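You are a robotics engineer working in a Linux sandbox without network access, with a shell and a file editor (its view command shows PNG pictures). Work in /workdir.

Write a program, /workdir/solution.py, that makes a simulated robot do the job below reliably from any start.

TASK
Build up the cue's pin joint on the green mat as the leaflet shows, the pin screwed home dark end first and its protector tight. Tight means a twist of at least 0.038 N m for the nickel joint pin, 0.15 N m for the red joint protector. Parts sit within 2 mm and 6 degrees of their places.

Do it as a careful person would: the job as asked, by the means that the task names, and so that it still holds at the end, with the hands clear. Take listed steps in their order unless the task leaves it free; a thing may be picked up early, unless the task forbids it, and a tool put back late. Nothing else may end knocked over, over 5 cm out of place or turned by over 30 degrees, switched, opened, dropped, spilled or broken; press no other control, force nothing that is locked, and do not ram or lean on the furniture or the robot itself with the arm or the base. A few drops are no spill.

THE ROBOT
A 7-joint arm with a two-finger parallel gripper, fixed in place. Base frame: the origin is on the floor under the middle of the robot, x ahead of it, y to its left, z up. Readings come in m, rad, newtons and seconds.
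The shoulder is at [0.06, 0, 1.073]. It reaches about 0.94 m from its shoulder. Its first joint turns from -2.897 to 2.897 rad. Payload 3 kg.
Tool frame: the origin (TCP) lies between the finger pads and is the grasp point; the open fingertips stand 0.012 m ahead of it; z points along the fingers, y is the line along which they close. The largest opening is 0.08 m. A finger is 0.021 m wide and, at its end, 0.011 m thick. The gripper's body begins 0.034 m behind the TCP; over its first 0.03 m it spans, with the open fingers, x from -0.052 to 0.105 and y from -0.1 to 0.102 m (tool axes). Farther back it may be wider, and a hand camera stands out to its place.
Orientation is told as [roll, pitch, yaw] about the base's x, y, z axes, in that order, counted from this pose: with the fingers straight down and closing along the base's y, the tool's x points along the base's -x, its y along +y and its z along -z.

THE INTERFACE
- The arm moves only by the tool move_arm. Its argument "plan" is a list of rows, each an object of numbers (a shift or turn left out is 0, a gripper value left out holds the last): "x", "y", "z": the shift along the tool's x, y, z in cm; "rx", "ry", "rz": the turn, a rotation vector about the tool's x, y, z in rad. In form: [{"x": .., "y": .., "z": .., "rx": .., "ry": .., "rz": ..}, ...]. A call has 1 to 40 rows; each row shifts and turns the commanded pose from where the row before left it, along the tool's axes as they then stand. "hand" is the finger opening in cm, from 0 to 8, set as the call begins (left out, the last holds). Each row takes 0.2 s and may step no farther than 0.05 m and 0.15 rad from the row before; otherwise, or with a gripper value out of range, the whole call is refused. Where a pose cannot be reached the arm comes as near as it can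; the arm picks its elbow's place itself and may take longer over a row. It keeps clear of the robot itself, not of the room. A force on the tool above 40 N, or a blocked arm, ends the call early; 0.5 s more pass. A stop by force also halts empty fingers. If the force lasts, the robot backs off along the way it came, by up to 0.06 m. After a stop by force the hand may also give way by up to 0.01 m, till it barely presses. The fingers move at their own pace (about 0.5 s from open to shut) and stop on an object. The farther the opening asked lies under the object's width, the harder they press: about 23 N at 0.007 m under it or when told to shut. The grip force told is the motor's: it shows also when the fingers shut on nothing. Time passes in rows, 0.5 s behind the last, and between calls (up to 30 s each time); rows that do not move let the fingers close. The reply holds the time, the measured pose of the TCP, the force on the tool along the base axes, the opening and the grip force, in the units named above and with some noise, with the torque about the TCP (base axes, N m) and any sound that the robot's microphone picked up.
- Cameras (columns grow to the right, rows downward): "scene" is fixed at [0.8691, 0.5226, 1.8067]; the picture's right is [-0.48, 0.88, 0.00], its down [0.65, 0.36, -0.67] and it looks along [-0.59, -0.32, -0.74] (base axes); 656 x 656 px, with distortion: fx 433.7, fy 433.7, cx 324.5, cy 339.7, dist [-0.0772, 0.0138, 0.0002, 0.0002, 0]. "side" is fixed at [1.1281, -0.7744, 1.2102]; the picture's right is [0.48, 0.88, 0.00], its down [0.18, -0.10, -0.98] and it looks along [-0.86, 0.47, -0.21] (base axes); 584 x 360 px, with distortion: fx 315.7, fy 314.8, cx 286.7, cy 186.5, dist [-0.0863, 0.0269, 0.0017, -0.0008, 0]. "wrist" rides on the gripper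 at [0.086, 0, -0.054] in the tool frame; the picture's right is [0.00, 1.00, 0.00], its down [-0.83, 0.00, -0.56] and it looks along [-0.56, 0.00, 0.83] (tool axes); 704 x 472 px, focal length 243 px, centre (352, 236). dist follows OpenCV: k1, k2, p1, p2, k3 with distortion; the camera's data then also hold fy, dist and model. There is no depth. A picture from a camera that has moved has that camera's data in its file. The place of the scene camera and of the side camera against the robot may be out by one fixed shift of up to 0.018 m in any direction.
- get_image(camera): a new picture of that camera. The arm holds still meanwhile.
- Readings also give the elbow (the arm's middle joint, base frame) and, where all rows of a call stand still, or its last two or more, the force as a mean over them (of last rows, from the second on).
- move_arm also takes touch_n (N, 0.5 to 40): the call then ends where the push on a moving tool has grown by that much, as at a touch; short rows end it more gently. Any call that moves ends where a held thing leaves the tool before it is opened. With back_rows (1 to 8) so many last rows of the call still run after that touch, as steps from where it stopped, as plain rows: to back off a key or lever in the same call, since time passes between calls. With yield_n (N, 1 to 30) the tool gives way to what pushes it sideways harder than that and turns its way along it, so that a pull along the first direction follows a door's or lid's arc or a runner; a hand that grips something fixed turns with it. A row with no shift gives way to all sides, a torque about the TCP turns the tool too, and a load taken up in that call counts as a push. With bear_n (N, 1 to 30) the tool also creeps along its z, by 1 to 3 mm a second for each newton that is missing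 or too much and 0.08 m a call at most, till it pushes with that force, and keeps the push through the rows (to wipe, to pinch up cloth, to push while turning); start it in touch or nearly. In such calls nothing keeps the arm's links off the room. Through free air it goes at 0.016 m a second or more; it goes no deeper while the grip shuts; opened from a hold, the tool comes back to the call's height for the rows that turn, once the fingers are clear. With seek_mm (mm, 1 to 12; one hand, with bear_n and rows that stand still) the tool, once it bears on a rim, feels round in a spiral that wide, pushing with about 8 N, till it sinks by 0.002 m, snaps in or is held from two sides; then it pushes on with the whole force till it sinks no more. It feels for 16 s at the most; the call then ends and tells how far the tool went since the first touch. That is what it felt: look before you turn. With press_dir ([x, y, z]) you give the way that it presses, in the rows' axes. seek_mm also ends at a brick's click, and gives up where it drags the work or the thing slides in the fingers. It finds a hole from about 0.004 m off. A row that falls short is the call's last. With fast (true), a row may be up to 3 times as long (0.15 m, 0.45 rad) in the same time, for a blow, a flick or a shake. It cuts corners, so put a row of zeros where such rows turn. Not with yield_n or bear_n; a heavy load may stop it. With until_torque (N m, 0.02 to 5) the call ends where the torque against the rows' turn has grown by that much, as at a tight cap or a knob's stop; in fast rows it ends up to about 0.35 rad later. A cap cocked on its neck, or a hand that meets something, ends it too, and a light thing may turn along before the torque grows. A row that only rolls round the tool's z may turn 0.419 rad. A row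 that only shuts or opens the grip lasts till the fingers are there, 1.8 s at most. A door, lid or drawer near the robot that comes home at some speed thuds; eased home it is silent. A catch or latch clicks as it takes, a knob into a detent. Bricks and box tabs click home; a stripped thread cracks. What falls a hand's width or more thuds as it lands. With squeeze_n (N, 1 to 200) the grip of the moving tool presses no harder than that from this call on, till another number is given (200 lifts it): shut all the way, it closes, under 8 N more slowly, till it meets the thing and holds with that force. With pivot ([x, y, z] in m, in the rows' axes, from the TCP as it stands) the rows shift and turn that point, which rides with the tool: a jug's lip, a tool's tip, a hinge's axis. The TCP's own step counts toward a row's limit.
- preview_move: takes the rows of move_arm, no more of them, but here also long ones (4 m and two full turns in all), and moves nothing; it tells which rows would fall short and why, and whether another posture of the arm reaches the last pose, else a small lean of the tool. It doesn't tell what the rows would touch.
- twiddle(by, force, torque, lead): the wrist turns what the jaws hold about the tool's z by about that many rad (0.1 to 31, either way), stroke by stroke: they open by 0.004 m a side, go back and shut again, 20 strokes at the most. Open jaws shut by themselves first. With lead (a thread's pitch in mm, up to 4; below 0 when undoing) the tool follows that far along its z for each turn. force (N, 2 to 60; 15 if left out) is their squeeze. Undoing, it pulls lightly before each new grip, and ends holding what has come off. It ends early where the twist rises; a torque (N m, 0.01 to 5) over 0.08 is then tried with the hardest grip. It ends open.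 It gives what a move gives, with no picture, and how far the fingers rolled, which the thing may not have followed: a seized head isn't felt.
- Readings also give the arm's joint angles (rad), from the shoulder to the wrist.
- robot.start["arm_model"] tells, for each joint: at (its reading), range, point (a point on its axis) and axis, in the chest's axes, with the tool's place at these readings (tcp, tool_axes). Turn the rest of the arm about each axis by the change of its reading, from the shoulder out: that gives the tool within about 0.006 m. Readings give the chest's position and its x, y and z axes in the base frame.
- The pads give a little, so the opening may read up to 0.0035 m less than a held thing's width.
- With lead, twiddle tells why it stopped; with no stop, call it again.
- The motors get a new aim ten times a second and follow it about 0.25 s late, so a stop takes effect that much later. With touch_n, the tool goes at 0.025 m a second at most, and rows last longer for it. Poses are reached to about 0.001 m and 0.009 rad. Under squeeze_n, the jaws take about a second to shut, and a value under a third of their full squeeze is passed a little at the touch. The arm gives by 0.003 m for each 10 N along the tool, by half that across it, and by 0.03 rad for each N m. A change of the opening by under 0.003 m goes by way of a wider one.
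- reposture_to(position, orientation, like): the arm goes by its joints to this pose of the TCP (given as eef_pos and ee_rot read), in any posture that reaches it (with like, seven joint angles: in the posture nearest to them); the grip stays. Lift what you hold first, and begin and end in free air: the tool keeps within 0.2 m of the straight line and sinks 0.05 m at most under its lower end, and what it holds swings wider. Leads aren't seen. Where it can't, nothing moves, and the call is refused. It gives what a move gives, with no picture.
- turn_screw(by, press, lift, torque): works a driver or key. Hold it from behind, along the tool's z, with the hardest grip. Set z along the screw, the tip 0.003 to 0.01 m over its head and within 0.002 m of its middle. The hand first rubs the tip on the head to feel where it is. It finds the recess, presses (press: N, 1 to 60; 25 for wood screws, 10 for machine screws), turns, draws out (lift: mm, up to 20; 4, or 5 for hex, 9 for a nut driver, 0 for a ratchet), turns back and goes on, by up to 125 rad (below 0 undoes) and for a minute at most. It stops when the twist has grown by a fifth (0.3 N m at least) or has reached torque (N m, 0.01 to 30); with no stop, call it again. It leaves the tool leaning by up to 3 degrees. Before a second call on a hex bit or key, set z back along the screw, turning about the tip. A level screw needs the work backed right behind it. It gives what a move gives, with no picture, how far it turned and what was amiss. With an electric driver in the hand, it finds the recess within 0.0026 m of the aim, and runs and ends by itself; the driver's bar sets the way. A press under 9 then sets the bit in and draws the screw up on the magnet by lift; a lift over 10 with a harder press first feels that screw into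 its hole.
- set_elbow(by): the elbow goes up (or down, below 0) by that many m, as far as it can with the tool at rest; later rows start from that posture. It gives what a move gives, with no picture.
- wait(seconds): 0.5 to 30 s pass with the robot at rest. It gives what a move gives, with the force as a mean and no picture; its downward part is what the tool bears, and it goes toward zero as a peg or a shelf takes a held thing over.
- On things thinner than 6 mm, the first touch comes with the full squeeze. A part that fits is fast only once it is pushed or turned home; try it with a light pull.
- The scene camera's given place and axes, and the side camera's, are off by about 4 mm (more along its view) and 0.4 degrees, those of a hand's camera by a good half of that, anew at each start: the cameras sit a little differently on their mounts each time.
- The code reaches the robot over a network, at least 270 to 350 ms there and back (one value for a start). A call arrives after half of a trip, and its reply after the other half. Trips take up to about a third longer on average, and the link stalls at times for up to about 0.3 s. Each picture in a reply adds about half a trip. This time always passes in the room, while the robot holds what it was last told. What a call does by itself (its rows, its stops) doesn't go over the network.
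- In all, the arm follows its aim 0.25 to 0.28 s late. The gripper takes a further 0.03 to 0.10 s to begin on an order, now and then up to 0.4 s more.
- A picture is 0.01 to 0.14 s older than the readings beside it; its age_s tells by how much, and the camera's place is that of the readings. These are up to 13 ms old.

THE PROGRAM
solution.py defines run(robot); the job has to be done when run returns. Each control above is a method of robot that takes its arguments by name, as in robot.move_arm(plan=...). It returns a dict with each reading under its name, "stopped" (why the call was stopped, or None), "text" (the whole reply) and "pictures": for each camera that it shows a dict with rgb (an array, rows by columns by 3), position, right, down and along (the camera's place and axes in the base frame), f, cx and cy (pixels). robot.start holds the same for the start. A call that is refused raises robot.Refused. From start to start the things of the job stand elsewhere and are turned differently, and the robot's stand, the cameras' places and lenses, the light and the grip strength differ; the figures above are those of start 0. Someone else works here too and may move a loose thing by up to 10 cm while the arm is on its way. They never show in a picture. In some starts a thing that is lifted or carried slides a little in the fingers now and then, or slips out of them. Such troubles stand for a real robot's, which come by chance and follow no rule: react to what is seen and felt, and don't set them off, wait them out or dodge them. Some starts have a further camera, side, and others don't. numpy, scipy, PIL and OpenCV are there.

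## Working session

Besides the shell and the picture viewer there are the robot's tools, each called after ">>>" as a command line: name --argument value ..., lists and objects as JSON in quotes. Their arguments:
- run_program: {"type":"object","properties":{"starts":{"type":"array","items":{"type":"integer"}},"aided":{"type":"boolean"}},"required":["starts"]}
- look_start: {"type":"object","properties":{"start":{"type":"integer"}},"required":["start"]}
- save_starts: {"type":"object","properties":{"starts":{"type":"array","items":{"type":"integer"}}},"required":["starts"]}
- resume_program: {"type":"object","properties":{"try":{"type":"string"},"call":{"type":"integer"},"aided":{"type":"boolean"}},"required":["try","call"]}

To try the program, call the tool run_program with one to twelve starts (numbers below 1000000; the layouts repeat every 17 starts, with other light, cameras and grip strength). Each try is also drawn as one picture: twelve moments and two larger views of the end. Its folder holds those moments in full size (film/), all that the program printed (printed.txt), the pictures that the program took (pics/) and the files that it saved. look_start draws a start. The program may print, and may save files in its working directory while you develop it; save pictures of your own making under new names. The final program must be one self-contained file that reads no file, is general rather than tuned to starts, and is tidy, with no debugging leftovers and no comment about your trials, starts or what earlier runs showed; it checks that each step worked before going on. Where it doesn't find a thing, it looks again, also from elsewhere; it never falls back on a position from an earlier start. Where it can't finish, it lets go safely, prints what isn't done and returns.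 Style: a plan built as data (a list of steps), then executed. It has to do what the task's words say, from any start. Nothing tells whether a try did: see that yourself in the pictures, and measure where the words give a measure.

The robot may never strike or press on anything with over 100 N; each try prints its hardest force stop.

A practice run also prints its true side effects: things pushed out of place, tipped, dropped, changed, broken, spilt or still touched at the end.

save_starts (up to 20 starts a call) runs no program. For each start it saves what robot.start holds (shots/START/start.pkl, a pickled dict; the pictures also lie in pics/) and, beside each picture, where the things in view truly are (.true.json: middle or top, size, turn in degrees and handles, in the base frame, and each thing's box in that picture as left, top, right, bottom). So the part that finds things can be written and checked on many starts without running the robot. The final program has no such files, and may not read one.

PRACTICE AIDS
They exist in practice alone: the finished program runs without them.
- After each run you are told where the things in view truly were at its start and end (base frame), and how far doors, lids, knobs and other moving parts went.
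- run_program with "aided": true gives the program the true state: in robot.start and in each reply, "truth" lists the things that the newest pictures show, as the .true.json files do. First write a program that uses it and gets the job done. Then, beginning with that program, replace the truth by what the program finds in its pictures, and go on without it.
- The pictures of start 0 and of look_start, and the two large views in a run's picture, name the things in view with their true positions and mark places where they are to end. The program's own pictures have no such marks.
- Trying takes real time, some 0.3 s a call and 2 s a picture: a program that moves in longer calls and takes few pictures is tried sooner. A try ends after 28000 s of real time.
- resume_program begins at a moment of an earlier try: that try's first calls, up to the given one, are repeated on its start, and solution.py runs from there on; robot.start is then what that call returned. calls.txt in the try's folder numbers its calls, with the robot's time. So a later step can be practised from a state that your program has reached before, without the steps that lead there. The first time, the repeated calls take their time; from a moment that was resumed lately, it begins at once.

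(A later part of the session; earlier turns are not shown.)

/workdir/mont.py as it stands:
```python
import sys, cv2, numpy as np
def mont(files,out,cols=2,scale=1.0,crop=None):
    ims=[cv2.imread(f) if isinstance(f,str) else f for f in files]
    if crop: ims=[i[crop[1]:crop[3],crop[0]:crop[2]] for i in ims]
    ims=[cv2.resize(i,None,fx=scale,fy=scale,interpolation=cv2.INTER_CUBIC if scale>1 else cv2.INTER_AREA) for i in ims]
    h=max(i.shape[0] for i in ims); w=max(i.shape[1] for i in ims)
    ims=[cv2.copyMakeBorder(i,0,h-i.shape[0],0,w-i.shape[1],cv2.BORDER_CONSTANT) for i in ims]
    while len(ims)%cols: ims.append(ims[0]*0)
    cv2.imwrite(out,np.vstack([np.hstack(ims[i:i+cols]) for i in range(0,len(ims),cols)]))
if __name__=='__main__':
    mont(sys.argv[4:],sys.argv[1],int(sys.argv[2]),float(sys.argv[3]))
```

>>> run_program --starts '[102,105,106,107,110,115,116,117]' --aided true

```text
start 102: the program ran to its end; ended at 1006 s after 294 calls; force stops 0; side effects: none; picture: runs/040_start102/film.png
truly, at the start (base frame, m): purple stitch ring middle [0.395, 0.512, 0.743], turned 178.0 degrees; cream joint collar middle [0.259, 0.496, 0.753], turned 34.0 degrees; nickel joint pin middle [0.371, 0.453, 0.788], turned 0.0 degrees; red joint protector middle [0.391, 0.389, 0.751], turned -180.0 degrees; joint parts board middle [0.29, 0.453, 0.755], turned 0.0 degrees; screw-in bumper middle [0.61, 0.583, 0.875], turned 0.0 degrees; cream butt cap middle [0.61, 0.583, 0.872], turned 0.0 degrees; red trim ring middle [0.61, 0.583, 0.858], turned 0.0 degrees; black stitch ring middle [0.61, 0.583, 0.853], turned 0.0 degrees; cracked sleeve middle [0.61, 0.583, 0.818], turned 0.0 degrees
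truly, at the end (base frame, m): purple stitch ring middle [0.29, 0.603, 0.799], turned 178.0 degrees; brass joint ring middle [0.29, 0.603, 0.804], turned 126.0 degrees; cream joint collar middle [0.29, 0.603, 0.814], turned 37.0 degrees; red joint protector middle [0.29, 0.603, 0.847], turned -134.0 degrees; joint parts board middle [0.29, 0.453, 0.755], turned 0.0 degrees; blue chalk box middle [0.04, 0.478, 0.751], turned 8.0 degrees; cream butt cap middle [0.61, 0.583, 0.872], turned 0.0 degrees; green tip tin middle [0.04, 0.573, 0.748], turned -6.0 degrees; red trim ring middle [0.61, 0.583, 0.858], turned 0.0 degrees; black stitch ring middle [0.61, 0.583, 0.853], turned 0.0 degrees; cracked sleeve middle [0.61, 0.583, 0.818], turned 0.0 degrees; pin joint leaflet middle [0.247, 0.857, 0.873], turned 7.0 degrees; white mailer right inner wall middle [-0.062, 0.5, 0.741], turned to 0.0 degrees (shut 90.0, open 0.0)
truly, parts that move: white mailer right inner wall turns from 90 (shut) to 0 (open) degrees: 0 at the start, 0 to 0 on the way, 0 at the end; white mailer right wall top turns from 90 (shut) to 0 (open) degrees: 0 at the start, 0 to 0 on the way, 0 at the end; white mailer right outer wall turns from 90 (shut) to 0 (open) degrees: -0 at the start, -0 to -0 on the way, -0 at the end; white mailer right front ear turns from 90 (shut) to 0 (open) degrees: -0 at the start, -0 to -0 on the way, -0 at the end; white mailer right back ear turns from 90 (shut) to 0 (open) degrees: 0 at the start, 0 to 0 on the way, 0 at the end; white mailer right lid wing turns from 90 (shut) to 0 (open) degrees: 0 at the start, 0 to 0 on the way, 0 at the end; white mailer front wall turns from 90 (shut) to 0 (open) degrees: 0 at the start, 0 to 0 on the way, 0 at the end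; white mailer back wall turns from 90 (shut) to 0 (open) degrees: -0 at the start, -0 to -0 on the way, -0 at the end
The pin joint is built.

start 105: the program ran to its end; ended at 954 s after 290 calls; force stops 0; side effects: none; picture: runs/040_start105/film.png
truly, at the start (base frame, m): purple stitch ring middle [0.379, 0.429, 0.743], turned 115.0 degrees; brass joint ring middle [0.289, 0.49, 0.742], turned -162.0 degrees; cream joint collar middle [0.305, 0.505, 0.75], turned 169.0 degrees; nickel joint pin middle [0.415, 0.549, 0.788], turned -1.0 degrees; red joint protector middle [0.488, 0.573, 0.774], turned 178.0 degrees
truly, at the end (base frame, m): black joint ring middle [0.34, 0.653, 0.794], turned 117.0 degrees; purple stitch ring middle [0.34, 0.653, 0.799], turned 136.0 degrees; brass joint ring middle [0.34, 0.653, 0.804], turned -125.0 degrees; cream joint collar middle [0.34, 0.653, 0.814], turned 170.0 degrees; red joint protector middle [0.34, 0.653, 0.847], turned -160.0 degrees; joint parts board middle [0.334, 0.551, 0.755], turned -1.0 degrees; blue chalk box middle [0.09, 0.528, 0.751], turned 8.0 degrees; screw-in bumper middle [0.66, 0.633, 0.875], turned 0.0 degrees; cream butt cap middle [0.66, 0.633, 0.872], turned 0.0 degrees; green tip tin middle [0.09, 0.623, 0.748], turned -6.0 degrees; red trim ring middle [0.66, 0.633, 0.858], turned 0.0 degrees; black stitch ring middle [0.66, 0.633, 0.853], turned 0.0 degrees; cracked sleeve middle [0.66, 0.633, 0.818], turned 0.0 degrees; pin joint leaflet middle [0.277, 0.894, 0.873], turned -18.0 degrees; white mailer right inner wall middle [-0.012, 0.55, 0.741], turned to 0.0 degrees (shut 90.0, open 0.0)
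truly, parts that move: white mailer right inner wall turns from 90 (shut) to 0 (open) degrees: 0 at the start, 0 to 0 on the way, 0 at the end; white mailer right wall top turns from 90 (shut) to 0 (open) degrees: 0 at the start, 0 to 0 on the way, 0 at the end; white mailer right outer wall turns from 90 (shut) to 0 (open) degrees: -0 at the start, -0 to -0 on the way, -0 at the end; white mailer right front ear turns from 90 (shut) to 0 (open) degrees: -0 at the start, -0 to -0 on the way, -0 at the end; white mailer right back ear turns from 90 (shut) to 0 (open) degrees: 0 at the start, 0 to 0 on the way, 0 at the end; white mailer right lid wing turns from 90 (shut) to 0 (open) degrees: 0 at the start, 0 to 0 on the way, 0 at the end; white mailer front wall turns from 90 (shut) to 0 (open) degrees: 0 at the start, 0 to 0 on the way, 0 at the end; white mailer back wall turns from 90 (shut) to 0 (open) degrees: -0 at the start, -0 to -0 on the way, -0 at the end
The pin joint is built.

start 106: the program ran to its end; ended at 1095 s after 319 calls; force stops 0; side effects: none; picture: runs/040_start106/film.png
truly, at the start (base frame, m): black joint ring middle [0.059, 0.384, 0.742], turned -104.0 degrees; purple stitch ring middle [0.081, 0.527, 0.749], turned -130.0 degrees; brass joint ring middle [0.197, 0.517, 0.752], turned -83.0 degrees; cream joint collar middle [0.288, 0.564, 0.751], turned 2.0 degrees; nickel joint pin middle [0.329, 0.508, 0.788], turned -1.0 degrees; red joint protector middle [0.341, 0.393, 0.764], turned 137.0 degrees; blue chalk box middle [-0.06, 0.478, 0.751], turned 8.0 degrees; white mailer right inner wall middle [-0.162, 0.5, 0.741], turned to 0.0 degrees (shut 90.0, open 0.0); white mailer right wall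 top middle [-0.195, 0.5, 0.741], turned to 0.0 degrees (shut 90.0, open 0.0); white mailer right front ear middle [-0.238, 0.417, 0.741], turned to -0.0 degrees (shut 90.0, open 0.0); white mailer right outer wall middle [-0.228, 0.5, 0.741], turned to -0.0 degrees (shut 90.0, open 0.0); green tip tin middle [-0.06, 0.573, 0.748], turned -6.0 degrees; white mailer right back ear middle [-0.238, 0.583, 0.741], turned to 0.0 degrees (shut 90.0, open 0.0); white mailer front wall middle [-0.345, 0.416, 0.741], turned to 0.0 degrees (shut 90.0, open 0.0); white mailer middle [-0.345, 0.5, 0.741], turned 0.0 degrees; white mailer right lid wing middle [-0.244, 0.669, 0.741], turned to 0.0 degrees (shut 90.0, open 0.0)
truly, at the end (base frame, m): black joint ring middle [0.19, 0.603, 0.794], turned -91.0 degrees; purple stitch ring middle [0.19, 0.603, 0.799], turned 146.0 degrees; brass joint ring middle [0.19, 0.603, 0.804], turned -134.0 degrees; cream joint collar middle [0.19, 0.603, 0.814], turned 63.0 degrees; nickel joint pin middle [0.19, 0.603, 0.822], turned 7.0 degrees; red joint protector middle [0.19, 0.603, 0.847], turned 152.0 degrees; joint parts board middle [0.248, 0.509, 0.755], turned -1.0 degrees; blue chalk box middle [-0.06, 0.478, 0.751], turned 8.0 degrees; screw-in bumper middle [0.51, 0.583, 0.875], turned 0.0 degrees; green tip tin middle [-0.06, 0.573, 0.748], turned -6.0 degrees; cream butt cap middle [0.51, 0.583, 0.872], turned 0.0 degrees; pin joint leaflet middle [0.12, 0.811, 0.873], turned 4.0 degrees; cracked sleeve middle [0.51, 0.583, 0.818], turned 0.0 degrees; white mailer right inner wall middle [-0.162, 0.5, 0.741], turned to 0.0 degrees (shut 90.0, open 0.0)
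truly, parts that move: white mailer right inner wall turns from 90 (shut) to 0 (open) degrees: 0 at the start, 0 to 0 on the way, 0 at the end; white mailer right wall top turns from 90 (shut) to 0 (open) degrees: 0 at the start, 0 to 0 on the way, 0 at the end; white mailer right front ear turns from 90 (shut) to 0 (open) degrees: -0 at the start, -0 to -0 on the way, -0 at the end; white mailer right outer wall turns from 90 (shut) to 0 (open) degrees: -0 at the start, -0 to -0 on the way, -0 at the end; white mailer right back ear turns from 90 (shut) to 0 (open) degrees: 0 at the start, 0 to 0 on the way, 0 at the end; white mailer front wall turns from 90 (shut) to 0 (open) degrees: 0 at the start, 0 to 0 on the way, 0 at the end; white mailer right lid wing turns from 90 (shut) to 0 (open) degrees: 0 at the start, 0 to 0 on the way, 0 at the end; white mailer back wall turns from 90 (shut) to 0 (open) degrees: -0 at the start, -0 to -0 on the way, -0 at the end
The pin joint is built.

start 107: the program ran to its end; ended at 937 s after 286 calls; force stops 0; side effects: none; picture: runs/040_start107/film.png
truly, at the start (base frame, m): purple stitch ring middle [0.508, 0.554, 0.743], turned 41.0 degrees; brass joint ring middle [0.293, 0.448, 0.742], turned 118.0 degrees; cream joint collar middle [0.306, 0.584, 0.748], turned 36.0 degrees; nickel joint pin middle [0.458, 0.507, 0.788], turned -2.0 degrees; red joint protector middle [0.478, 0.71, 0.764], turned -87.0 degrees
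truly, at the end (base frame, m): purple stitch ring middle [0.39, 0.653, 0.799], turned 40.0 degrees; brass joint ring middle [0.39, 0.653, 0.804], turned 115.0 degrees; cream joint collar middle [0.39, 0.653, 0.814], turned 29.0 degrees; red joint protector middle [0.39, 0.653, 0.847], turned 176.0 degrees; joint parts board middle [0.376, 0.509, 0.755], turned -2.0 degrees; blue chalk box middle [0.14, 0.528, 0.751], turned 8.0 degrees; screw-in bumper middle [0.71, 0.633, 0.875], turned 0.0 degrees; cream butt cap middle [0.71, 0.633, 0.872], turned 0.0 degrees; green tip tin middle [0.14, 0.623, 0.748], turned -6.0 degrees; red trim ring middle [0.71, 0.633, 0.858], turned 0.0 degrees; black stitch ring middle [0.71, 0.633, 0.853], turned 0.0 degrees; cracked sleeve middle [0.71, 0.633, 0.818], turned 0.0 degrees; white mailer right inner wall middle [0.038, 0.55, 0.741], turned to 0.0 degrees (shut 90.0, open 0.0)
truly, parts that move: white mailer right inner wall turns from 90 (shut) to 0 (open) degrees: 0 at the start, 0 to 0 on the way, 0 at the end; white mailer right wall top turns from 90 (shut) to 0 (open) degrees: 0 at the start, 0 to 0 on the way, 0 at the end; white mailer right outer wall turns from 90 (shut) to 0 (open) degrees: -0 at the start, -0 to -0 on the way, -0 at the end; white mailer right front ear turns from 90 (shut) to 0 (open) degrees: -0 at the start, -0 to -0 on the way, -0 at the end; white mailer right back ear turns from 90 (shut) to 0 (open) degrees: 0 at the start, 0 to 0 on the way, 0 at the end; white mailer right lid wing turns from 90 (shut) to 0 (open) degrees: 0 at the start, 0 to 0 on the way, 0 at the end; white mailer front wall turns from 90 (shut) to 0 (open) degrees: 0 at the start, 0 to 0 on the way, 0 at the end;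 white mailer back wall turns from 90 (shut) to 0 (open) degrees: -0 at the start, -0 to -0 on the way, -0 at the end
The pin joint is built.

start 110: the program ran to its end; ended at 1057 s after 323 calls; force stops 0; side effects: none; picture: runs/040_start110/film.png
truly, at the start (base frame, m): black joint ring middle [0.514, 0.475, 0.742], turned 139.0 degrees; purple stitch ring middle [0.284, 0.486, 0.743], turned -111.0 degrees; brass joint ring middle [0.509, 0.499, 0.742], turned -72.0 degrees; cream joint collar middle [0.433, 0.492, 0.748], turned 87.0 degrees; nickel joint pin middle [0.422, 0.566, 0.788], turned -2.0 degrees; red joint protector middle [0.456, 0.725, 0.764], turned 143.0 degrees; blue chalk box middle [0.09, 0.578, 0.751], turned 8.0 degrees; white mailer right front ear middle [-0.088, 0.517, 0.741], turned to -0.0 degrees (shut 90.0, open 0.0)
truly, at the end (base frame, m): purple stitch ring middle [0.34, 0.703, 0.799], turned -104.0 degrees; brass joint ring middle [0.34, 0.703, 0.804], turned -73.0 degrees; cream joint collar middle [0.34, 0.703, 0.814], turned 107.0 degrees; red joint protector middle [0.34, 0.703, 0.847], turned -170.0 degrees; joint parts board middle [0.341, 0.57, 0.755], turned -2.0 degrees; blue chalk box middle [0.09, 0.578, 0.751], turned 8.0 degrees; screw-in bumper middle [0.66, 0.683, 0.875], turned 0.0 degrees; green tip tin middle [0.09, 0.673, 0.748], turned -6.0 degrees; cream butt cap middle [0.66, 0.683, 0.872], turned 0.0 degrees; red trim ring middle [0.66, 0.683, 0.858], turned 0.0 degrees; black stitch ring middle [0.66, 0.683, 0.853], turned 0.0 degrees; cracked sleeve middle [0.66, 0.683, 0.818], turned 0.0 degrees; pin joint leaflet middle [0.277, 0.952, 0.873], turned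 5.0 degrees; white mailer right inner wall middle [-0.012, 0.6, 0.741], turned to 0.0 degrees (shut 90.0, open 0.0)
truly, parts that move: white mailer right front ear turns from 90 (shut) to 0 (open) degrees: -0 at the start, -0 to -0 on the way, -0 at the end; white mailer right inner wall turns from 90 (shut) to 0 (open) degrees: 0 at the start, 0 to 0 on the way, 0 at the end; white mailer right wall top turns from 90 (shut) to 0 (open) degrees: 0 at the start, 0 to 0 on the way, 0 at the end; white mailer right outer wall turns from 90 (shut) to 0 (open) degrees: -0 at the start, -0 to -0 on the way, -0 at the end; white mailer right back ear turns from 90 (shut) to 0 (open) degrees: 0 at the start, 0 to 0 on the way, 0 at the end; white mailer right lid wing turns from 90 (shut) to 0 (open) degrees: 0 at the start, 0 to 0 on the way, 0 at the end
put on the cream collar: the cream joint collar is no longer where it was
The pin joint is built.

start 115: the program ran to its end; ended at 925 s after 284 calls; force stops 0; side effects: none; picture: runs/040_start115/film.png
truly, at the start (base frame, m): black joint ring middle [0.376, 0.378, 0.742], turned 96.0 degrees; purple stitch ring middle [0.11, 0.414, 0.743], turned 123.0 degrees; cream joint collar middle [0.426, 0.377, 0.748], turned 132.0 degrees; nickel joint pin middle [0.371, 0.453, 0.788], turned 0.0 degrees; red joint protector middle [0.283, 0.521, 0.764], turned -42.0 degrees
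truly, at the end (base frame, m): black joint ring middle [0.29, 0.603, 0.794], turned 67.0 degrees; purple stitch ring middle [0.29, 0.603, 0.799], turned -176.0 degrees; brass joint ring middle [0.29, 0.603, 0.804], turned 5.0 degrees; cream joint collar middle [0.29, 0.603, 0.814], turned 139.0 degrees; red joint protector middle [0.29, 0.603, 0.847], turned -35.0 degrees; joint parts board middle [0.29, 0.452, 0.755], turned 0.0 degrees; blue chalk box middle [0.04, 0.478, 0.751], turned 8.0 degrees; screw-in bumper middle [0.61, 0.583, 0.875], turned 0.0 degrees; cream butt cap middle [0.61, 0.583, 0.872], turned 0.0 degrees; green tip tin middle [0.04, 0.573, 0.748], turned -6.0 degrees; red trim ring middle [0.61, 0.583, 0.858], turned 0.0 degrees; black stitch ring middle [0.61, 0.583, 0.853], turned 0.0 degrees; cracked sleeve middle [0.61, 0.583, 0.818], turned 0.0 degrees; pin joint leaflet middle [0.217, 0.858, 0.873], turned 16.0 degrees; white mailer right inner wall middle [-0.062, 0.5, 0.741], turned to 0.0 degrees (shut 90.0, open 0.0)
truly, parts that move: white mailer right inner wall turns from 90 (shut) to 0 (open) degrees: 0 at the start, 0 to 0 on the way, 0 at the end; white mailer right wall top turns from 90 (shut) to 0 (open) degrees: 0 at the start, 0 to 0 on the way, 0 at the end; white mailer right outer wall turns from 90 (shut) to 0 (open) degrees: -0 at the start, -0 to -0 on the way, -0 at the end; white mailer right front ear turns from 90 (shut) to 0 (open) degrees: -0 at the start, -0 to -0 on the way, -0 at the end; white mailer right back ear turns from 90 (shut) to 0 (open) degrees: 0 at the start, 0 to 0 on the way, 0 at the end; white mailer right lid wing turns from 90 (shut) to 0 (open) degrees: 0 at the start, 0 to 0 on the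 way, 0 at the end; white mailer front wall turns from 90 (shut) to 0 (open) degrees: 0 at the start, 0 to 0 on the way, 0 at the end
The pin joint is built.

start 116: the program ran to its end; ended at 1300 s after 380 calls; force stops 0; side effects: none; picture: runs/040_start116/film.png
truly, at the start (base frame, m): black joint ring middle [0.038, 0.437, 0.742], turned -81.0 degrees; purple stitch ring middle [0.32, 0.419, 0.743], turned 85.0 degrees; brass joint ring middle [0.241, 0.467, 0.749], turned -141.0 degrees; cream joint collar middle [0.022, 0.417, 0.748], turned -68.0 degrees; nickel joint pin middle [0.271, 0.503, 0.788], turned 0.0 degrees; red joint protector middle [0.359, 0.581, 0.764], turned 168.0 degrees; joint parts board middle [0.19, 0.503, 0.755], turned 0.0 degrees; blue chalk box middle [-0.06, 0.528, 0.751], turned 8.0 degrees; screw-in bumper middle [0.51, 0.633, 0.875], turned 0.0 degrees; green tip tin middle [-0.06, 0.623, 0.748], turned -6.0 degrees; cream butt cap middle [0.51, 0.633, 0.872], turned 0.0 degrees; cracked sleeve middle [0.51, 0.633, 0.818], turned 0.0 degrees
truly, at the end (base frame, m): purple stitch ring middle [0.19, 0.653, 0.799], turned 102.0 degrees; brass joint ring middle [0.19, 0.653, 0.804], turned 79.0 degrees; cream joint collar middle [0.19, 0.653, 0.814], turned -105.0 degrees; red joint protector middle [0.19, 0.653, 0.847], turned 175.0 degrees; joint parts board middle [0.189, 0.503, 0.755], turned 0.0 degrees; blue chalk box middle [-0.06, 0.528, 0.751], turned 8.0 degrees; screw-in bumper middle [0.51, 0.633, 0.875], turned 0.0 degrees; cream butt cap middle [0.51, 0.633, 0.872], turned 0.0 degrees; green tip tin middle [-0.06, 0.623, 0.748], turned -6.0 degrees; cracked sleeve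 middle [0.51, 0.633, 0.818], turned 0.0 degrees; pin joint leaflet middle [0.135, 0.904, 0.873], turned 5.0 degrees; white mailer right inner wall middle [-0.162, 0.55, 0.741], turned to 0.0 degrees (shut 90.0, open 0.0)
truly, parts that move: white mailer right inner wall turns from 90 (shut) to 0 (open) degrees: 0 at the start, 0 to 0 on the way, 0 at the end; white mailer right wall top turns from 90 (shut) to 0 (open) degrees: 0 at the start, 0 to 0 on the way, 0 at the end; white mailer right outer wall turns from 90 (shut) to 0 (open) degrees: -0 at the start, -0 to -0 on the way, -0 at the end; white mailer right front ear turns from 90 (shut) to 0 (open) degrees: -0 at the start, -0 to -0 on the way, -0 at the end; white mailer right back ear turns from 90 (shut) to 0 (open) degrees: 0 at the start, 0 to 0 on the way, 0 at the end; white mailer right lid wing turns from 90 (shut) to 0 (open) degrees: 0 at the start, 0 to 0 on the way, 0 at the end; white mailer front wall turns from 90 (shut) to 0 (open) degrees: 0 at the start, 0 to 0 on the way, 0 at the end; white mailer back wall turns from 90 (shut) to 0 (open) degrees: -0 at the start, -0 to -0 on the way, -0 at the end
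put on the brass joint ring: a move was stopped (stopped in row 24: the held thing left the tool; the commanded pose is now the measured one)
The pin joint is built.

start 117: the program ran to its end; ended at 960 s after 295 calls; force stops 0; side effects: none; picture: runs/040_start117/film.png
truly, at the start (base frame, m): black joint ring middle [0.334, 0.483, 0.742], turned -36.0 degrees; purple stitch ring middle [0.3, 0.598, 0.748], turned 111.0 degrees; cream joint collar middle [0.229, 0.604, 0.752], turned -41.0 degrees; nickel joint pin middle [0.413, 0.554, 0.788], turned -2.0 degrees; red joint protector middle [0.229, 0.727, 0.764], turned 84.0 degrees; joint parts board middle [0.332, 0.557, 0.755], turned -2.0 degrees; screw-in bumper middle [0.66, 0.683, 0.875], turned 0.0 degrees; blue chalk box middle [0.09, 0.578, 0.751], turned 8.0 degrees; cream butt cap middle [0.66, 0.683, 0.872], turned 0.0 degrees
truly, at the end (base frame, m): black joint ring middle [0.34, 0.703, 0.794], turned -20.0 degrees; purple stitch ring middle [0.34, 0.703, 0.799], turned 107.0 degrees; brass joint ring middle [0.34, 0.703, 0.804], turned 112.0 degrees; cream joint collar middle [0.34, 0.703, 0.814], turned -33.0 degrees; red joint protector middle [0.34, 0.703, 0.847], turned 69.0 degrees; joint parts board middle [0.332, 0.557, 0.755], turned -2.0 degrees; blue chalk box middle [0.09, 0.578, 0.751], turned 8.0 degrees; screw-in bumper middle [0.66, 0.683, 0.875], turned 0.0 degrees; cream butt cap middle [0.66, 0.683, 0.872], turned 0.0 degrees; green tip tin middle [0.09, 0.673, 0.748], turned -6.0 degrees; red trim ring middle [0.66, 0.683, 0.858], turned 0.0 degrees; black stitch ring middle [0.66, 0.683, 0.853], turned 0.0 degrees; cracked sleeve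 middle [0.66, 0.683, 0.818], turned 0.0 degrees; pin joint leaflet middle [0.288, 0.975, 0.873], turned 5.0 degrees; white mailer right inner wall middle [-0.012, 0.6, 0.741], turned to 0.0 degrees (shut 90.0, open 0.0)
truly, parts that move: white mailer right inner wall turns from 90 (shut) to 0 (open) degrees: 0 at the start, 0 to 0 on the way, 0 at the end; white mailer right wall top turns from 90 (shut) to 0 (open) degrees: 0 at the start, 0 to 0 on the way, 0 at the end; white mailer right outer wall turns from 90 (shut) to 0 (open) degrees: -0 at the start, -0 to -0 on the way, -0 at the end; white mailer right front ear turns from 90 (shut) to 0 (open) degrees: -0 at the start, -0 to -0 on the way, -0 at the end; white mailer right back ear turns from 90 (shut) to 0 (open) degrees: 0 at the start, 0 to 0 on the way, 0 at the end; white mailer right lid wing turns from 90 (shut) to 0 (open) degrees: 0 at the start, 0 to 0 on the way, 0 at the end; white mailer front wall turns from 90 (shut) to 0 (open) degrees: 0 at the start, 0 to 0 on the way, 0 at the end; white mailer back wall turns from 90 (shut) to 0 (open) degrees: -0 at the start, -0 to -0 on the way, -0 at the end
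The pin joint is built.
```

```bash
cd /workdir && python summ.py 040 && grep -H "PROBE\|ANGLE" runs/040_*/log.txt | sed 's/runs.040_//;s/.log.txt//'
```

```text
040_start102:
  black sc0.82 e0.9 dn0.9 h(-0.9 0.1) s2:1.0 AT0.41
  purpl sc0.74 e0.6 dn-0.2 h(-1.6 0.2) s2:0.1 AT0.40
  brass sc0.83 e0.5 dn-1.0 h(-1.0 0.5) s2:-0.7 AT0.23
  cream sc0.77 tilt31/31 e0.8 lean-23 dn0.8 h(-1.9 1.1) s2:-0.7 AT0.35
  pin sc0.58 e1.1 h(-0.9 2.9) s2:0.1 C0.51/7.9 scr C0.53/0.1 tig C0.51/-0.5
  prote sc0.76 tilt90/90 e1.1 dark0.25 dark0.03 lean24 dn-0.1 h(0.0 1.2) s2:-2.3 C0.76/8.1 scr C0.76/-1.0 tig C0.76/-1.5 DONE real 841 cpu 87 mb 230
040_start105:
  black sc0.70 tilt27/27 e0.3 lean-22 dn1.0 h(1.1 -1.6) s2:1.1 AT0.42
  purpl sc0.75 e0.8 dn-0.1 h(-1.7 1.5) s2:0.3 AT0.33
  brass sc0.83 e0.1 dn0.8 h(0.5 -0.1) s2:1.6 AT0.24
  cream sc0.81 e0.6 dn0.5 h(-1.6 0.5) s2:-0.3 AT0.36
  pin sc0.55 e1.3 h(-0.5 0.8) s2:-0.2 C0.50/10.0 scr C0.47/-0.7 tig C0.51/0.5
  prote sc0.71 e0.6 h(-1.6 0.8) s2:-0.3 C0.74/8.4 scr C0.76/-2.0 tig C0.71/-2.1 DONE real 817 cpu 90 mb 231
040_start106:
  black sc0.81 e0.8 dn2.0 h(0.8 -0.4) s2:0.7 AT0.42
  purpl sc0.61 tilt38/40 e1.6 lean-38 dn2.6 h(0.2 -1.1) s2:0.8 AT0.38
  brass sc0.59 e0.8 room0.8 dn-0.1 h(-0.9 -1.1) s2:0.8 AT0.23
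  cream sc0.72 tilt90/90 e1.2 MK dn0.4 SETDOWN dn1.5 sc0.75 tilt90/90 e0.5 lean24 room3.6 dn1.6 h(1.3 -1.2) s2:4.3 s2:4.3 s4:4.3 s8:3.9 AT0.35
  pin sc0.54 e1.9 h(0.5 1.3) s2:-0.4 C0.50/9.8 scr C0.47/0.7 tig C0.50/0.5
  prote sc0.77 e0.9 h(-2.0 2.1) s2:-0.7 C0.74/8.5 scr C0.73/-0.9 tig C0.77/-1.4 DONE real 921 cpu 104 mb 230
040_start107:
  black sc0.75 e0.7 dn-0.2 h(-1.6 -0.2) s2:-0.2 AT0.46
  purpl sc0.74 e0.8 dn-0.2 h(-1.6 -0.5) s2:1.2 AT0.41
  brass sc0.90 e1.1 dn0.3 h(0.8 -0.4) s2:1.0 AT0.28
  cream sc0.86 e1.6 dn0.7 h(0.4 -0.5) s2:1.4 AT0.37
  pin sc0.53 e1.5 h(-0.1 1.5) s2:-0.1 C0.52/9.2 scr C0.52/-0.2 tig C0.54/0.6
  prote sc0.81 e0.3 lean-20 h(-3.5 2.8) s2:-2.1 C0.79/8.9 scr C0.78/-1.7 tig C0.75/-1.3 DONE real 835 cpu 89 mb 231
040_start110:
  black sc0.78 e1.0 dn0.4 h(-2.1 0.4) s2:-0.8 AT0.47
  purpl sc0.80 e0.9 dn-0.6 h(0.8 -0.8) m(-0.7 0.0) s2:1.2 AT0.40
  brass sc0.82 e1.0 dn0.3 h(-0.6 0.8) s2:-0.0 AT0.27
  cream sc0.87 e0.7 !!the cream joint collar is no longer where it was
  cream AF0.04 @cre[ 121 -223 7]/0 sc0.85 e1.2 dn-0.5 h(-1.1 1.0) s2:-1.1 AT0.36
  pin sc0.55 e0.7 h(0.8 0.0) s2:1.6 C0.51/10.1 scr C0.52/-2.1 tig C0.53/-0.0
  prote sc0.78 e1.6 lean20 h(-2.7 3.0) s2:-1.9 C0.77/8.1 scr C0.79/-2.5 tig C0.76/-1.7 DONE real 920 cpu 109 mb 230
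040_start115:
  black sc0.76 e0.5 dn-0.0 h(0.1 -2.1) s2:-0.3 AT0.40
  purpl sc0.66 e0.5 dn-0.8 h(-1.1 1.0) s2:-0.3 AT0.37
  brass sc0.62 e0.3 dn-0.9 h(-1.3 0.9) s2:-0.3 AT0.20
  cream sc0.80 e0.8 dn0.2 h(0.3 -0.4) s2:0.6 AT0.37
  pin sc0.53 e1.6 h(-0.4 1.9) s2:-1.3 C0.50/9.4 scr C0.48/0.0 tig C0.49/-0.1
  prote sc0.76 e0.6 h(-0.3 -0.4) s2:0.7 C0.72/7.7 scr C0.73/-2.1 tig C0.72/-1.7 DONE real 808 cpu 88 mb 231
040_start116:
  black sc0.73 e0.9 dn-0.5 h(-1.0 1.1) s2:-0.6 AT0.39
  purpl sc0.69 e0.5 dn1.1 h(-1.3 -0.4) s2:-0.4 AT0.41
  brass sc0.50 tilt24/45 e1.4 SLIDE [-15.3 -37.    0. ] lean 29 room 5.0 @bra[ 48 -194 7]/27 sc0.72 tilt23/27 e0.8 SLIDE [-28.3 -28.3   0. ] lean 14 room 5.0 @bra[ 47 -195 2]/0 sc0.80 e1.0 room2.8 dn-0.4 <<#151 heard: thud | stopped in row 24: the held thing left the >> !!a move was stopped (stopped in row 24: the held thing left the tool; t
  brass AF0.05 @bra[ 22 -73 2]/0 sc0.84 e0.6 dn1.3 h(-1.5 -0.1) s2:-1.5 AT0.19
  cream sc0.70 e0.9 dn0.6 h(0.6 0.9) m(-0.6 0.5) s2:2.1 s2:2.1 s4:2.1 s8:2.0 AT0.37
  pin sc0.48 e1.1 h(0.3 0.6) s2:0.6 C0.47/9.7 scr C0.48/-1.1 tig C0.49/-0.6
  prote sc0.73 e0.8 h(-0.4 -0.5) s2:-0.6 C0.72/8.3 scr C0.72/-1.6 tig C0.74/-2.3 DONE real 1058 cpu 171 mb 230
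040_start117:
  black sc0.77 e1.1 dn-0.3 h(-2.9 0.6) s2:-0.3 AT0.39
  purpl sc0.61 tilt34/32 e1.9 lean-22 dn1.9 h(-3.4 0.8) m(-2.5 0.3) s2:0.9 AT0.35
  brass sc0.67 e0.7 dn-0.8 h(-1.7 0.5) s2:-0.2 AT0.20
  cream sc0.71 tilt32/31 e1.3 lean-31 dn-1.6 h(-2.3 -1.2) s2:0.6 AT0.36
  pin sc0.53 e1.4 h(-0.8 2.2) s2:-0.1 C0.50/10.0 scr C0.48/-1.2 tig C0.50/-0.7
  prote sc0.76 e0.5 h(-0.7 -1.1) s2:0.7 C0.72/9.0 scr C0.75/-1.3 tig C0.71/-2.3 DONE real 821 cpu 83 mb 229
start102:ANGLE nickel joint pin 15.0
start102:PROBE nickel joint pin left 15.0 gripped 15.0 after 0.3 rad more 15.0
start102:ANGLE red joint protector -126.0
start102:PROBE red joint protector left -134.0 gripped -135.0 after 0.3 rad more -135.0
start105:ANGLE nickel joint pin 20.0
start105:PROBE nickel joint pin left 14.0 gripped 14.0 after 0.3 rad more 14.0
start105:ANGLE red joint protector -152.0
start105:PROBE red joint protector left -160.0 gripped -160.0 after 0.3 rad more -160.0
start106:ANGLE nickel joint pin 8.0
start106:PROBE nickel joint pin left 7.0 gripped 7.0 after 0.3 rad more 7.0
start106:ANGLE red joint protector 157.0
start106:PROBE red joint protector left 152.0 gripped 152.0 after 0.3 rad more 152.0
start107:ANGLE nickel joint pin 15.0
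start107:PROBE nickel joint pin left 6.0 gripped 6.0 after 0.3 rad more 6.0
start107:ANGLE red joint protector -173.0
start107:PROBE red joint protector left 176.0 gripped 176.0 after 0.3 rad more 176.0
start110:ANGLE nickel joint pin 18.0
start110:PROBE nickel joint pin left 13.0 gripped 13.0 after 0.3 rad more 13.0
start110:ANGLE red joint protector -161.0
start110:PROBE red joint protector left -170.0 gripped -170.0 after 0.3 rad more -170.0
start115:ANGLE nickel joint pin 18.0
start115:PROBE nickel joint pin left 15.0 gripped 15.0 after 0.3 rad more 15.0
start115:ANGLE red joint protector -27.0
start115:PROBE red joint protector left -35.0 gripped -35.0 after 0.3 rad more -35.0
start116:ANGLE nickel joint pin 9.0
start116:PROBE nickel joint pin left 8.0 gripped 8.0 after 0.3 rad more 8.0
start116:ANGLE red joint protector -178.0
start116:PROBE red joint protector left 175.0 gripped 175.0 after 0.3 rad more 175.0
start117:ANGLE nickel joint pin 13.0
start117:PROBE nickel joint pin left 13.0 gripped 13.0 after 0.3 rad more 13.0
start117:ANGLE red joint protector 76.0
start117:PROBE red joint protector left 69.0 gripped 69.0 after 0.3 rad more 69.0
```

```bash
cd /workdir && cat dev.py && grep -n "brass" runs/040_start116/log.txt | cut -c1-220 && sed -n '/STEP put on the brass/,/STEP put on the cream/p' runs/040_start116/log.txt | cut -c1-170 | sed -n '1,75p'
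```

```text
import sys,glob,pickle,time; sys.path.insert(0,'/workdir')
for _f in sorted(glob.glob('/workdir/src/*.py')): exec(compile(open(_f).read(),_f,'exec'))
_vi=View.__init__
def _vi2(s,p,c=None): _vi(s,p,c); s.rgb=np.asarray(p['rgb'],np.float32)[...,:3]
View.__init__=_vi2
np.set_printoptions(precision=2,suppress=True,linewidth=200)
from geo import data
from mont import mont
NAMES={'black':'black joint ring','purple':'purple stitch ring','brass':'brass joint ring','cream':'cream joint collar','red':'red joint protector','nickel':'nickel joint pin'}
def rot_of(rpy): return Rotation.from_euler('xyz',rpy).as_matrix()@FINGERS_DOWN
def draw(view,pts,centre=None,half=40,scale=5,colour=(0,0,255),gamma=0.8):
    px=view.project(pts); c=np.round(px.mean(0) if centre is None else view.project(centre)).astype(int)
    im=cv2.getRectSubPix((255*(np.clip(view.rgb,0,255)/255)**gamma).astype(np.uint8)[...,::-1].copy(),(2*half+1,2*half+1),(float(c[0]),float(c[1])))
    im=cv2.resize(im,None,fx=scale,fy=scale,interpolation=cv2.INTER_CUBIC)
    for p,ok in zip((px-c+half+0.5)*scale-0.5,view.sees(px)): cv2.circle(im,tuple(np.round(p*8).astype(int).tolist()),8,colour if ok else (255,0,255),-1,cv2.LINE_AA,3)
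    return im
def views_of(s,dz=1.0,dx=0.0):
    d=data(s); o,ax,r=pickle.load(open('/workdir/mount.pkl','rb'))[s]; m=Frame(o,ax)
    true=Frame(o+r[:3]*MM+[dx*MM,0,dz*MM],turn(r[3]*MM*ax[:,2])@ax); V={}
    for k,p in d['pics'].items():
        v=View(p); a=v.camera.compose(m.inverse()); b=Frame(p['eef_pos'],rot_of(p['ee_rot']))
        t=Frame((a.origin+b.origin)/2,a.axes); v.camera=t.compose(true); v.tool=t; v.clear[296:,:300]=0; v.clear[296:,400:]=0; v.clear[440:]=0; V[k]=v
    Y=d['Y']-np.pi/2; c=np.array(d['truth']['blue chalk box']['centre']); c[2]=0.74
    d['stub']=level_frame(c+turn(Y*UP)@[0.25,0.125,0],Y)
    return d,V
class run_views:
    """pic no -> View of a dev run (lazy)"""
    def __init__(s,run):
        import os
        s.fs=[f for f in sorted(glob.glob(run+'/pics/*_wrist.png'),key=lambda f:int(os.path.basename(f).split('_')[0])) if not os.path.basename(f).startswith('000')]
        s.d={}; f=open(run+'/views.pkl','rb')
        while True:
            try: r=pickle.load(f)
            except EOFError: break
            s.d[r[0]]=r
    def __getitem__(s,k):
        import json
        k,n,co,ca,ho,ha,w,tone=s.d[k]; fs=s.fs
        j=json.load(open(fs[k-1][:-3]+'json')); p=dict(rgb=cv2.imread(fs[k-1])[...,::-1],f=j['f'],cx=j['cx'],cy=j['cy'])
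        v=View(p,Frame(co,ca)); h=Frame(ho,ha); v.file=fs[k-1]; v.raw=p['rgb']; v.hand=h; v.w=w
        for corners in box_corners(hand_boxes(w,w)[:7]): v.hide(h.to_world(corners))
        if tone is not None: v.balance(tone)
        return v
def overlay(v,things,centre=None,half=40,scale=5,gamma=0.6):
    pts=[]
    for t in things:
        p,s=tube_edges(t.shape,t.centre[None],t.axis[None],v.camera.origin); pts.append(p[np.linalg.norm(s,axis=-1)>0])
    return draw(v,np.concatenate(pts),centre,half,scale,gamma=gamma)
def surveys_of(run):
    """(pic, views, bench, {name: (station place mm, tilt)}) for each survey of a dev run"""
    import re
    V=run_views(run); L=open(run+'/log.txt').read().split('\n'); st=None
    for i,l in enumerate(L):
        if not l.startswith('SURVEY'): continue
        k=int(l.split()[2]); first=st is None; ks=range(k-8,k-3) if first else range(k-4,k+1)
        where={m[0][-3:]:(np.array(m[1].split(),float),m[2]) for m in re.findall(r'(\w+)\[(.*?)\]/(\w+)',L[i+1])}
        def make(ks=ks,l=l):
            views=[V[n] for n in ks]; o=np.array(re.findall(r'\[(.*?)\]',l)[0].split(),float)*MM
            s=refine_station(views,level_frame(o,views[2].hand.yaw-np.pi/2),2*MM); tone=mat_tone(views,s); [v.balance(tone) for v in views]
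            return views,Bench(s,find_board(views[1:]+views[:1],s),leaflet_foot(views,s))
        st=1; yield k,make,where
22:   brass [240.6 469.  746.6] tilt 11 sc 0.42 err [-0.4  2.  -2.4] ttilt 45 ['0.39', '0.34', '0.31', '0.26']
97:STEP put on the brass joint ring real 363 cpu 64
101:  CLOSE pic 25 brass [240.4 468.3 748.8] tilt 24 sc 0.53 err [-0.6  1.3 -0.2] ttilt 45 rating 0.50
122:   brass [239.  461.1 747. ] tilt 28 sc 0.66 err [-0.   1.1 -0. ] ttilt 27 ['0.63', '0.62', '0.62', '0.35']
127:  CLOSE pic 33 brass [239.1 460.8 747.2] tilt 23 sc 0.75 err [0.1 0.8 0.2] ttilt 27 rating 0.72
148:   brass [238. 460. 742.] tilt 0 sc 0.72 err [0. 1. 0.] ttilt 0 ['0.72', '0.71', '0.71', '0.34']
152:  CLOSE pic 40 brass [238.6 459.8 742. ] tilt 0 sc 0.80 err [0.6 0.8 0. ] ttilt 0 rating 0.80
167:!! put on the brass joint ring: a move was stopped (stopped in row 24: the held thing left the tool; the commanded pose is now the measured one)
171:STEP put on the brass joint ring real 568 cpu 118
184:   brass [211.8 581.7 742. ] tilt 0 sc 0.73 err [-0.2  0.7  0. ] ttilt 0 ['0.73', '0.73', '0.73', '0.34']
188:  CLOSE pic 48 brass [212.6 581.2 742. ] tilt 0 sc 0.84 err [0.6 0.2 0. ] ttilt 0 rating 0.84
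193:  ONE pic 49 brass [212.4 581.5 742. ] tilt 0 sc 0.66 err [0.4 0.5 0. ] ttilt 0 moved [-0.2  0.3  0. ]
204:  ONE pic 50 brass [188.  655.3 861.1] tilt 0 sc 0.61 err [-0.   2.3  0.1] ttilt 0 moved [ 0.1  1.7 -0. ]
205:  ONE pic 50 brass [188.  653.9 862.1] tilt 0 sc 0.62 err [0.  0.9 1.1] ttilt 0 moved [0.2 0.4 1. ]
215:  OFFER brass [0.7 0. ] True
STEP put on the brass joint ring real 363 cpu 64
    #84 mv27 t238 p 219.1 484.6 878.1 r 0.00 0.00 -0.69 F -0.1 -0.2 0.0 M 0.00 w 33.1 g 0 
    #86 mv20 t243 p 223.3 448.7 879.5 r 0.01 0.00 0.80 F -0.1 0.0 0.1 M 0.02 w 33.1 g 0 
    #88 mv21 t249 p 260.8 451.9 877.7 r -0.00 0.00 2.37 F 0.1 0.1 -0.1 M 0.01 w 33.1 g 0 
  CLOSE pic 25 brass [240.4 468.3 748.8] tilt 24 sc 0.53 err [-0.6  1.3 -0.2] ttilt 45 rating 0.50
  NOPOSE
  SLIDE [-15.3 -37.    0. ] lean 29 room 5.0
    #91 mv3 hand=0 t254 p 260.8 451.9 877.7 r -0.00 0.00 2.37 F 0.2 0.2 0.1 M 0.00 w 0.3 g 31 
    #92 mv17 t258 p 240.9 472.8 889.0 r 0.00 -0.50 1.57 F -0.3 -0.3 0.1 M -0.04 w 0.3 g 31 
    #93 mv31 touch_n=3 t265 p 241.9 472.4 773.6 r 0.00 -0.50 1.57 F 0.1 -0.3 -0.3 M 0.00 w 0.3 g 30 
    #94 mv28 touch_n=1.5 t268 p 241.0 470.0 767.5 r 0.00 -0.50 1.57 F -0.5 0.2 0.3 M -0.03 w 0.3 g 31 stopped in row 12: TOUCH
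    #95 mv4 bear_n=4 t270 p 241.1 470.0 767.3 r 0.00 -0.50 1.57 F -0.1 -0.6 4.0 M -0.02 w 0.3 g 31 
    #96 mv30 bear_n=4 t277 p 226.0 432.6 755.1 r 0.00 -0.50 1.57 F 0.8 1.2 4.5 M -0.01 w 0.3 g 31 
    #97 mv13 t280 p 224.1 433.2 889.9 r 0.00 -0.50 1.57 F -0.6 -0.2 -0.2 M -0.01 w 0.3 g 31 
    #98 mv3 hand=8 t282 p 224.1 433.2 889.9 r 0.00 -0.50 1.57 F 0.0 -0.1 0.2 M 0.02 w 79.8 g 0 
    #99 mv3 hand=8 t283 p 224.1 433.3 889.9 r 0.00 -0.50 1.57 F 0.1 -0.1 0.1 M -0.01 w 79.8 g 0 
    #100 mv29 t290 p 251.0 635.9 948.5 r 0.00 0.00 -2.61 F 0.1 0.5 -0.1 M -0.02 w 79.8 g 0 
    #102 mv23 t296 p 276.8 508.2 937.8 r 0.00 0.00 1.82 F 0.1 -0.0 -0.1 M -0.02 w 79.8 g 0 
    #104 mv9 t299 p 164.0 589.3 938.4 r 0.00 0.00 1.57 F -0.2 0.2 0.1 M 0.00 w 79.8 g 0 
    #106 mv9 t303 p 57.8 508.9 937.0 r 0.00 0.00 1.32 F -0.7 -0.7 -0.1 M -0.02 w 79.8 g 0 
    #108 mv22 t308 p 79.1 642.1 949.7 r -0.00 0.00 -0.42 F -0.0 0.3 -0.1 M -0.01 w 79.8 g 0 
SURVEY pic 30 station [190.2 653.9 740. ] cue [189.9 653.5 740. ] board [  -0.6 -150.6   -0. ] mount [ 83.4   1.9 -51.2]
  WHERE bra[  48 -194    7]/27
   red [358.6 581.8 764. ] tilt 0 sc 0.75 err [-0.4  0.8  0. ] ttilt 0 ['0.75', '0.75', '0.45', '0.42']
   cream [ 22.1 417.4 748. ] tilt 0 sc 0.67 err [0.1 0.4 0. ] ttilt 0 ['0.67', '0.46', '0.34', '0.30']
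   brass [239.  461.1 747. ] tilt 28 sc 0.66 err [-0.   1.1 -0. ] ttilt 27 ['0.63', '0.62', '0.62', '0.35']
   nickel [270.7 504.2 787. ] tilt 0 sc 0.46 err [-0.3  1.2 -1. ] ttilt 0 ['0.46']
    #110 mv24 t337 p 244.7 433.9 878.1 r 0.00 -0.00 1.65 F 0.3 -0.2 -0.1 M 0.00 w 79.8 g 0 
    #112 mv21 t343 p 266.6 467.4 879.6 r 0.00 0.00 -3.06 F -0.1 -0.1 0.1 M -0.02 w 79.8 g 0 
    #114 mv19 t348 p 241.0 487.5 879.2 r 0.00 -0.00 -1.68 F 0.1 0.1 -0.1 M -0.01 w 79.8 g 0 
  CLOSE pic 33 brass [239.1 460.8 747.2] tilt 23 sc 0.75 err [0.1 0.8 0.2] ttilt 27 rating 0.72
  NOPOSE
  SLIDE [-28.3 -28.3   0. ] lean 14 room 5.0
    #117 mv3 hand=0 t353 p 241.0 487.5 879.2 r 0.00 -0.00 -1.68 F 0.0 -0.1 0.1 M -0.02 w 0.1 g 22 
    #118 mv31 t360 p 238.2 468.7 878.6 r 0.00 -0.25 1.57 F 0.0 0.6 0.1 M -0.01 w 0.1 g 23 
    #119 mv29 touch_n=3 t366 p 236.9 467.3 769.4 r 0.00 -0.25 1.57 F 0.5 -0.1 -0.4 M 0.01 w 0.1 g 23 
    #120 mv27 touch_n=1.5 t370 p 238.9 468.0 764.8 r 0.00 -0.25 1.57 F 0.8 -0.4 0.4 M 0.01 w 0.1 g 23 stopped in row 15: TOUCH
    #121 mv4 bear_n=4 t372 p 238.9 468.1 764.6 r 0.00 -0.25 1.57 F -0.5 -1.0 3.9 M -0.03 w 0.1 g 23 
    #122 mv30 bear_n=4 t379 p 212.8 440.4 754.4 r 0.00 -0.25 1.57 F 2.8 3.1 4.8 M 0.05 w 0.1 g 23 
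    #123 mv12 t382 p 213.0 439.9 877.6 r 0.00 -0.25 1.57 F -0.2 0.3 1.2 M -0.03 w 0.1 g 23 
    #124 mv3 hand=8 t384 p 213.0 439.9 877.5 r 0.00 -0.25 1.57 F 0.0 -0.1 -0.1 M -0.01 w 79.8 g 0 
    #125 mv3 hand=8 t385 p 212.9 439.9 877.5 r 0.00 -0.25 1.57 F -0.1 -0.0 0.1 M 0.01 w 79.8 g 0 
    #126 mv26 t391 p 279.8 576.5 947.7 r 0.00 -0.00 -2.61 F 0.0 0.2 0.2 M 0.03 w 79.8 g 0 
    #128 mv23 t397 p 304.9 448.1 938.8 r -0.00 0.00 1.82 F 0.2 0.1 0.0 M 0.03 w 79.8 g 0 
    #130 mv9 t401 p 193.0 529.4 934.7 r -0.00 0.00 1.57 F -0.2 0.3 0.0 M 0.02 w 79.8 g 0 
    #132 mv9 t404 p 87.3 449.1 938.8 r 0.00 0.00 1.32 F -0.2 -0.4 -0.2 M -0.01 w 79.8 g 0 
    #134 mv22 t410 p 106.1 583.0 950.4 r 0.00 -0.00 -0.43 F 0.1 -0.0 -0.2 M -0.02 w 79.8 g 0 
SURVEY pic 38 station [190.2 653.9 740. ] cue [189.9 653.5 740. ] board [  -0.6 -150.7   -0. ] mount [ 83.4   1.9 -51.2]
  WHERE bra[  47 -195    2]/0
   red [358.4 581.7 764. ] tilt 0 sc 0.75 err [-0.6  0.7  0. ] ttilt 0 ['0.75', '0.75', '0.46', '0.45']
   cream [ 22.5 417.3 748. ] tilt 0 sc 0.67 err [0.5 0.3 0. ] ttilt 0 ['0.67', '0.67', '0.46', '0.30']
   brass [238. 460. 742.] tilt 0 sc 0.72 err [0. 1. 0.] ttilt 0 ['0.72', '0.71', '0.71', '0.34']
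   nickel [270.4 503.5 787. ] tilt 0 sc 0.48 err [-0.6  0.5 -1. ] ttilt 0 ['0.48']
    #136 mv32 t441 p 264.2 451.9 878.4 r -0.00 -0.00 2.70 F 0.0 -0.1 -0.1 M 0.01 w 79.8 g 0 
    #138 mv21 t447 p 246.5 486.8 878.1 r 0.00 0.00 -1.98 F 0.0 0.3 0.0 M -0.01 w 79.8 g 0 
  CLOSE pic 40 brass [238.6 459.8 742. ] tilt 0 sc 0.80 err [0.6 0.8 0. ] ttilt 0 rating 0.80
  POSE [237.6 452.7 752.4]  yaw 3.38 lean 0 w 37 low 1 cost 6.8 room 2.8
    #141 mv3 hand=3.66 t452 p 246.6 486.8 878.1 r 0.00 0.00 -1.98 F 0.2 -0.0 0.1 M 0.01 w 36.5 g 0 
    #142 mv5 t454 p 236.2 453.2 867.5 r 0.00 0.00 -1.70 F 0.3 0.2 -0.5 M 0.02 w 36.5 g 0 
    #143 mv23 touch_n=3 t459 p 237.0 453.4 780.9 r 0.00 0.00 -1.70 F -0.9 -0.5 0.3 M 0.01 w 36.5 g 0 
    #144 mv8 touch_n=3 t462 p 238.4 453.1 756.8 r 0.00 0.00 -1.70 F 0.3 -0.5 -0.2 M 0.01 w 36.5 g 0 
    #145 mv22 touch_n=1.5 t465 p 237.4 452.1 752.1 r 0.00 0.00 -1.70 F -0.2 -0.8 -0.1 M -0.01 w 36.5 g 0 stopped in row 15: TOUCH
    #146 mv4 bear_n=1.5 t467 p 237.4 452.2 752.0 r 0.00 0.00 -1.70 F 0.0 -0.6 2.1 M 0.01 w 36.5 g 0 
    #147 mv6 t469 p 237.4 452.2 752.0 r 0.00 0.00 -1.70 F -0.1 0.1 0.3 M -0.01 w 36.5 g 0 
  DOWN -0.4
    #148 mv3 hand=0 t471 p 237.4 452.2 752.0 r 0.00 0.00 -1.70 F -0.1 -0.1 0.1 M 0.02 w 21.0 g 40 
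    #149 mv11 t474 p 239.0 452.5 871.0 r 0.00 0.00 -1.70 F 1.2 0.3 -0.3 M 0.00 w 21.0 g 40 
  HELD [ 7.2 -0.  10.4] pitch -0.0
  POSE [189.8 660.7 814.4]  yaw 0.20 lean -0 w 33 low 0 cost 0.0 room 5.0
    #151 mv29 t480 p 196.3 621.9 870.4 r 0.00 0.00 2.04 F 0.1 0.1 0.4 M 0.01 w 0.1 g 28 heard: thud | stopped in row 24: the held thing left the tool
!! put on the brass joint ring: a move was stopped (stopped in row 24: the held thing left the tool; the commanded pose is now the measured one)
STEP let go real 567 cpu 118
    #152 mv3 hand=1.01 t482 p 198.3 620.4 871.1 r 0.00 0.00 2.04 F -0.1 0.1 0.0 M 0.02 w 10.2 g 0 
    #153 mv2 t483 p 198.3 620.4 871.1 r 0.00 0.00 2.04 F -0.2 -0.1 0.0 M 0.00 w 10.2 g 0 
STEP put on the brass joint ring real 568 cpu 118
```

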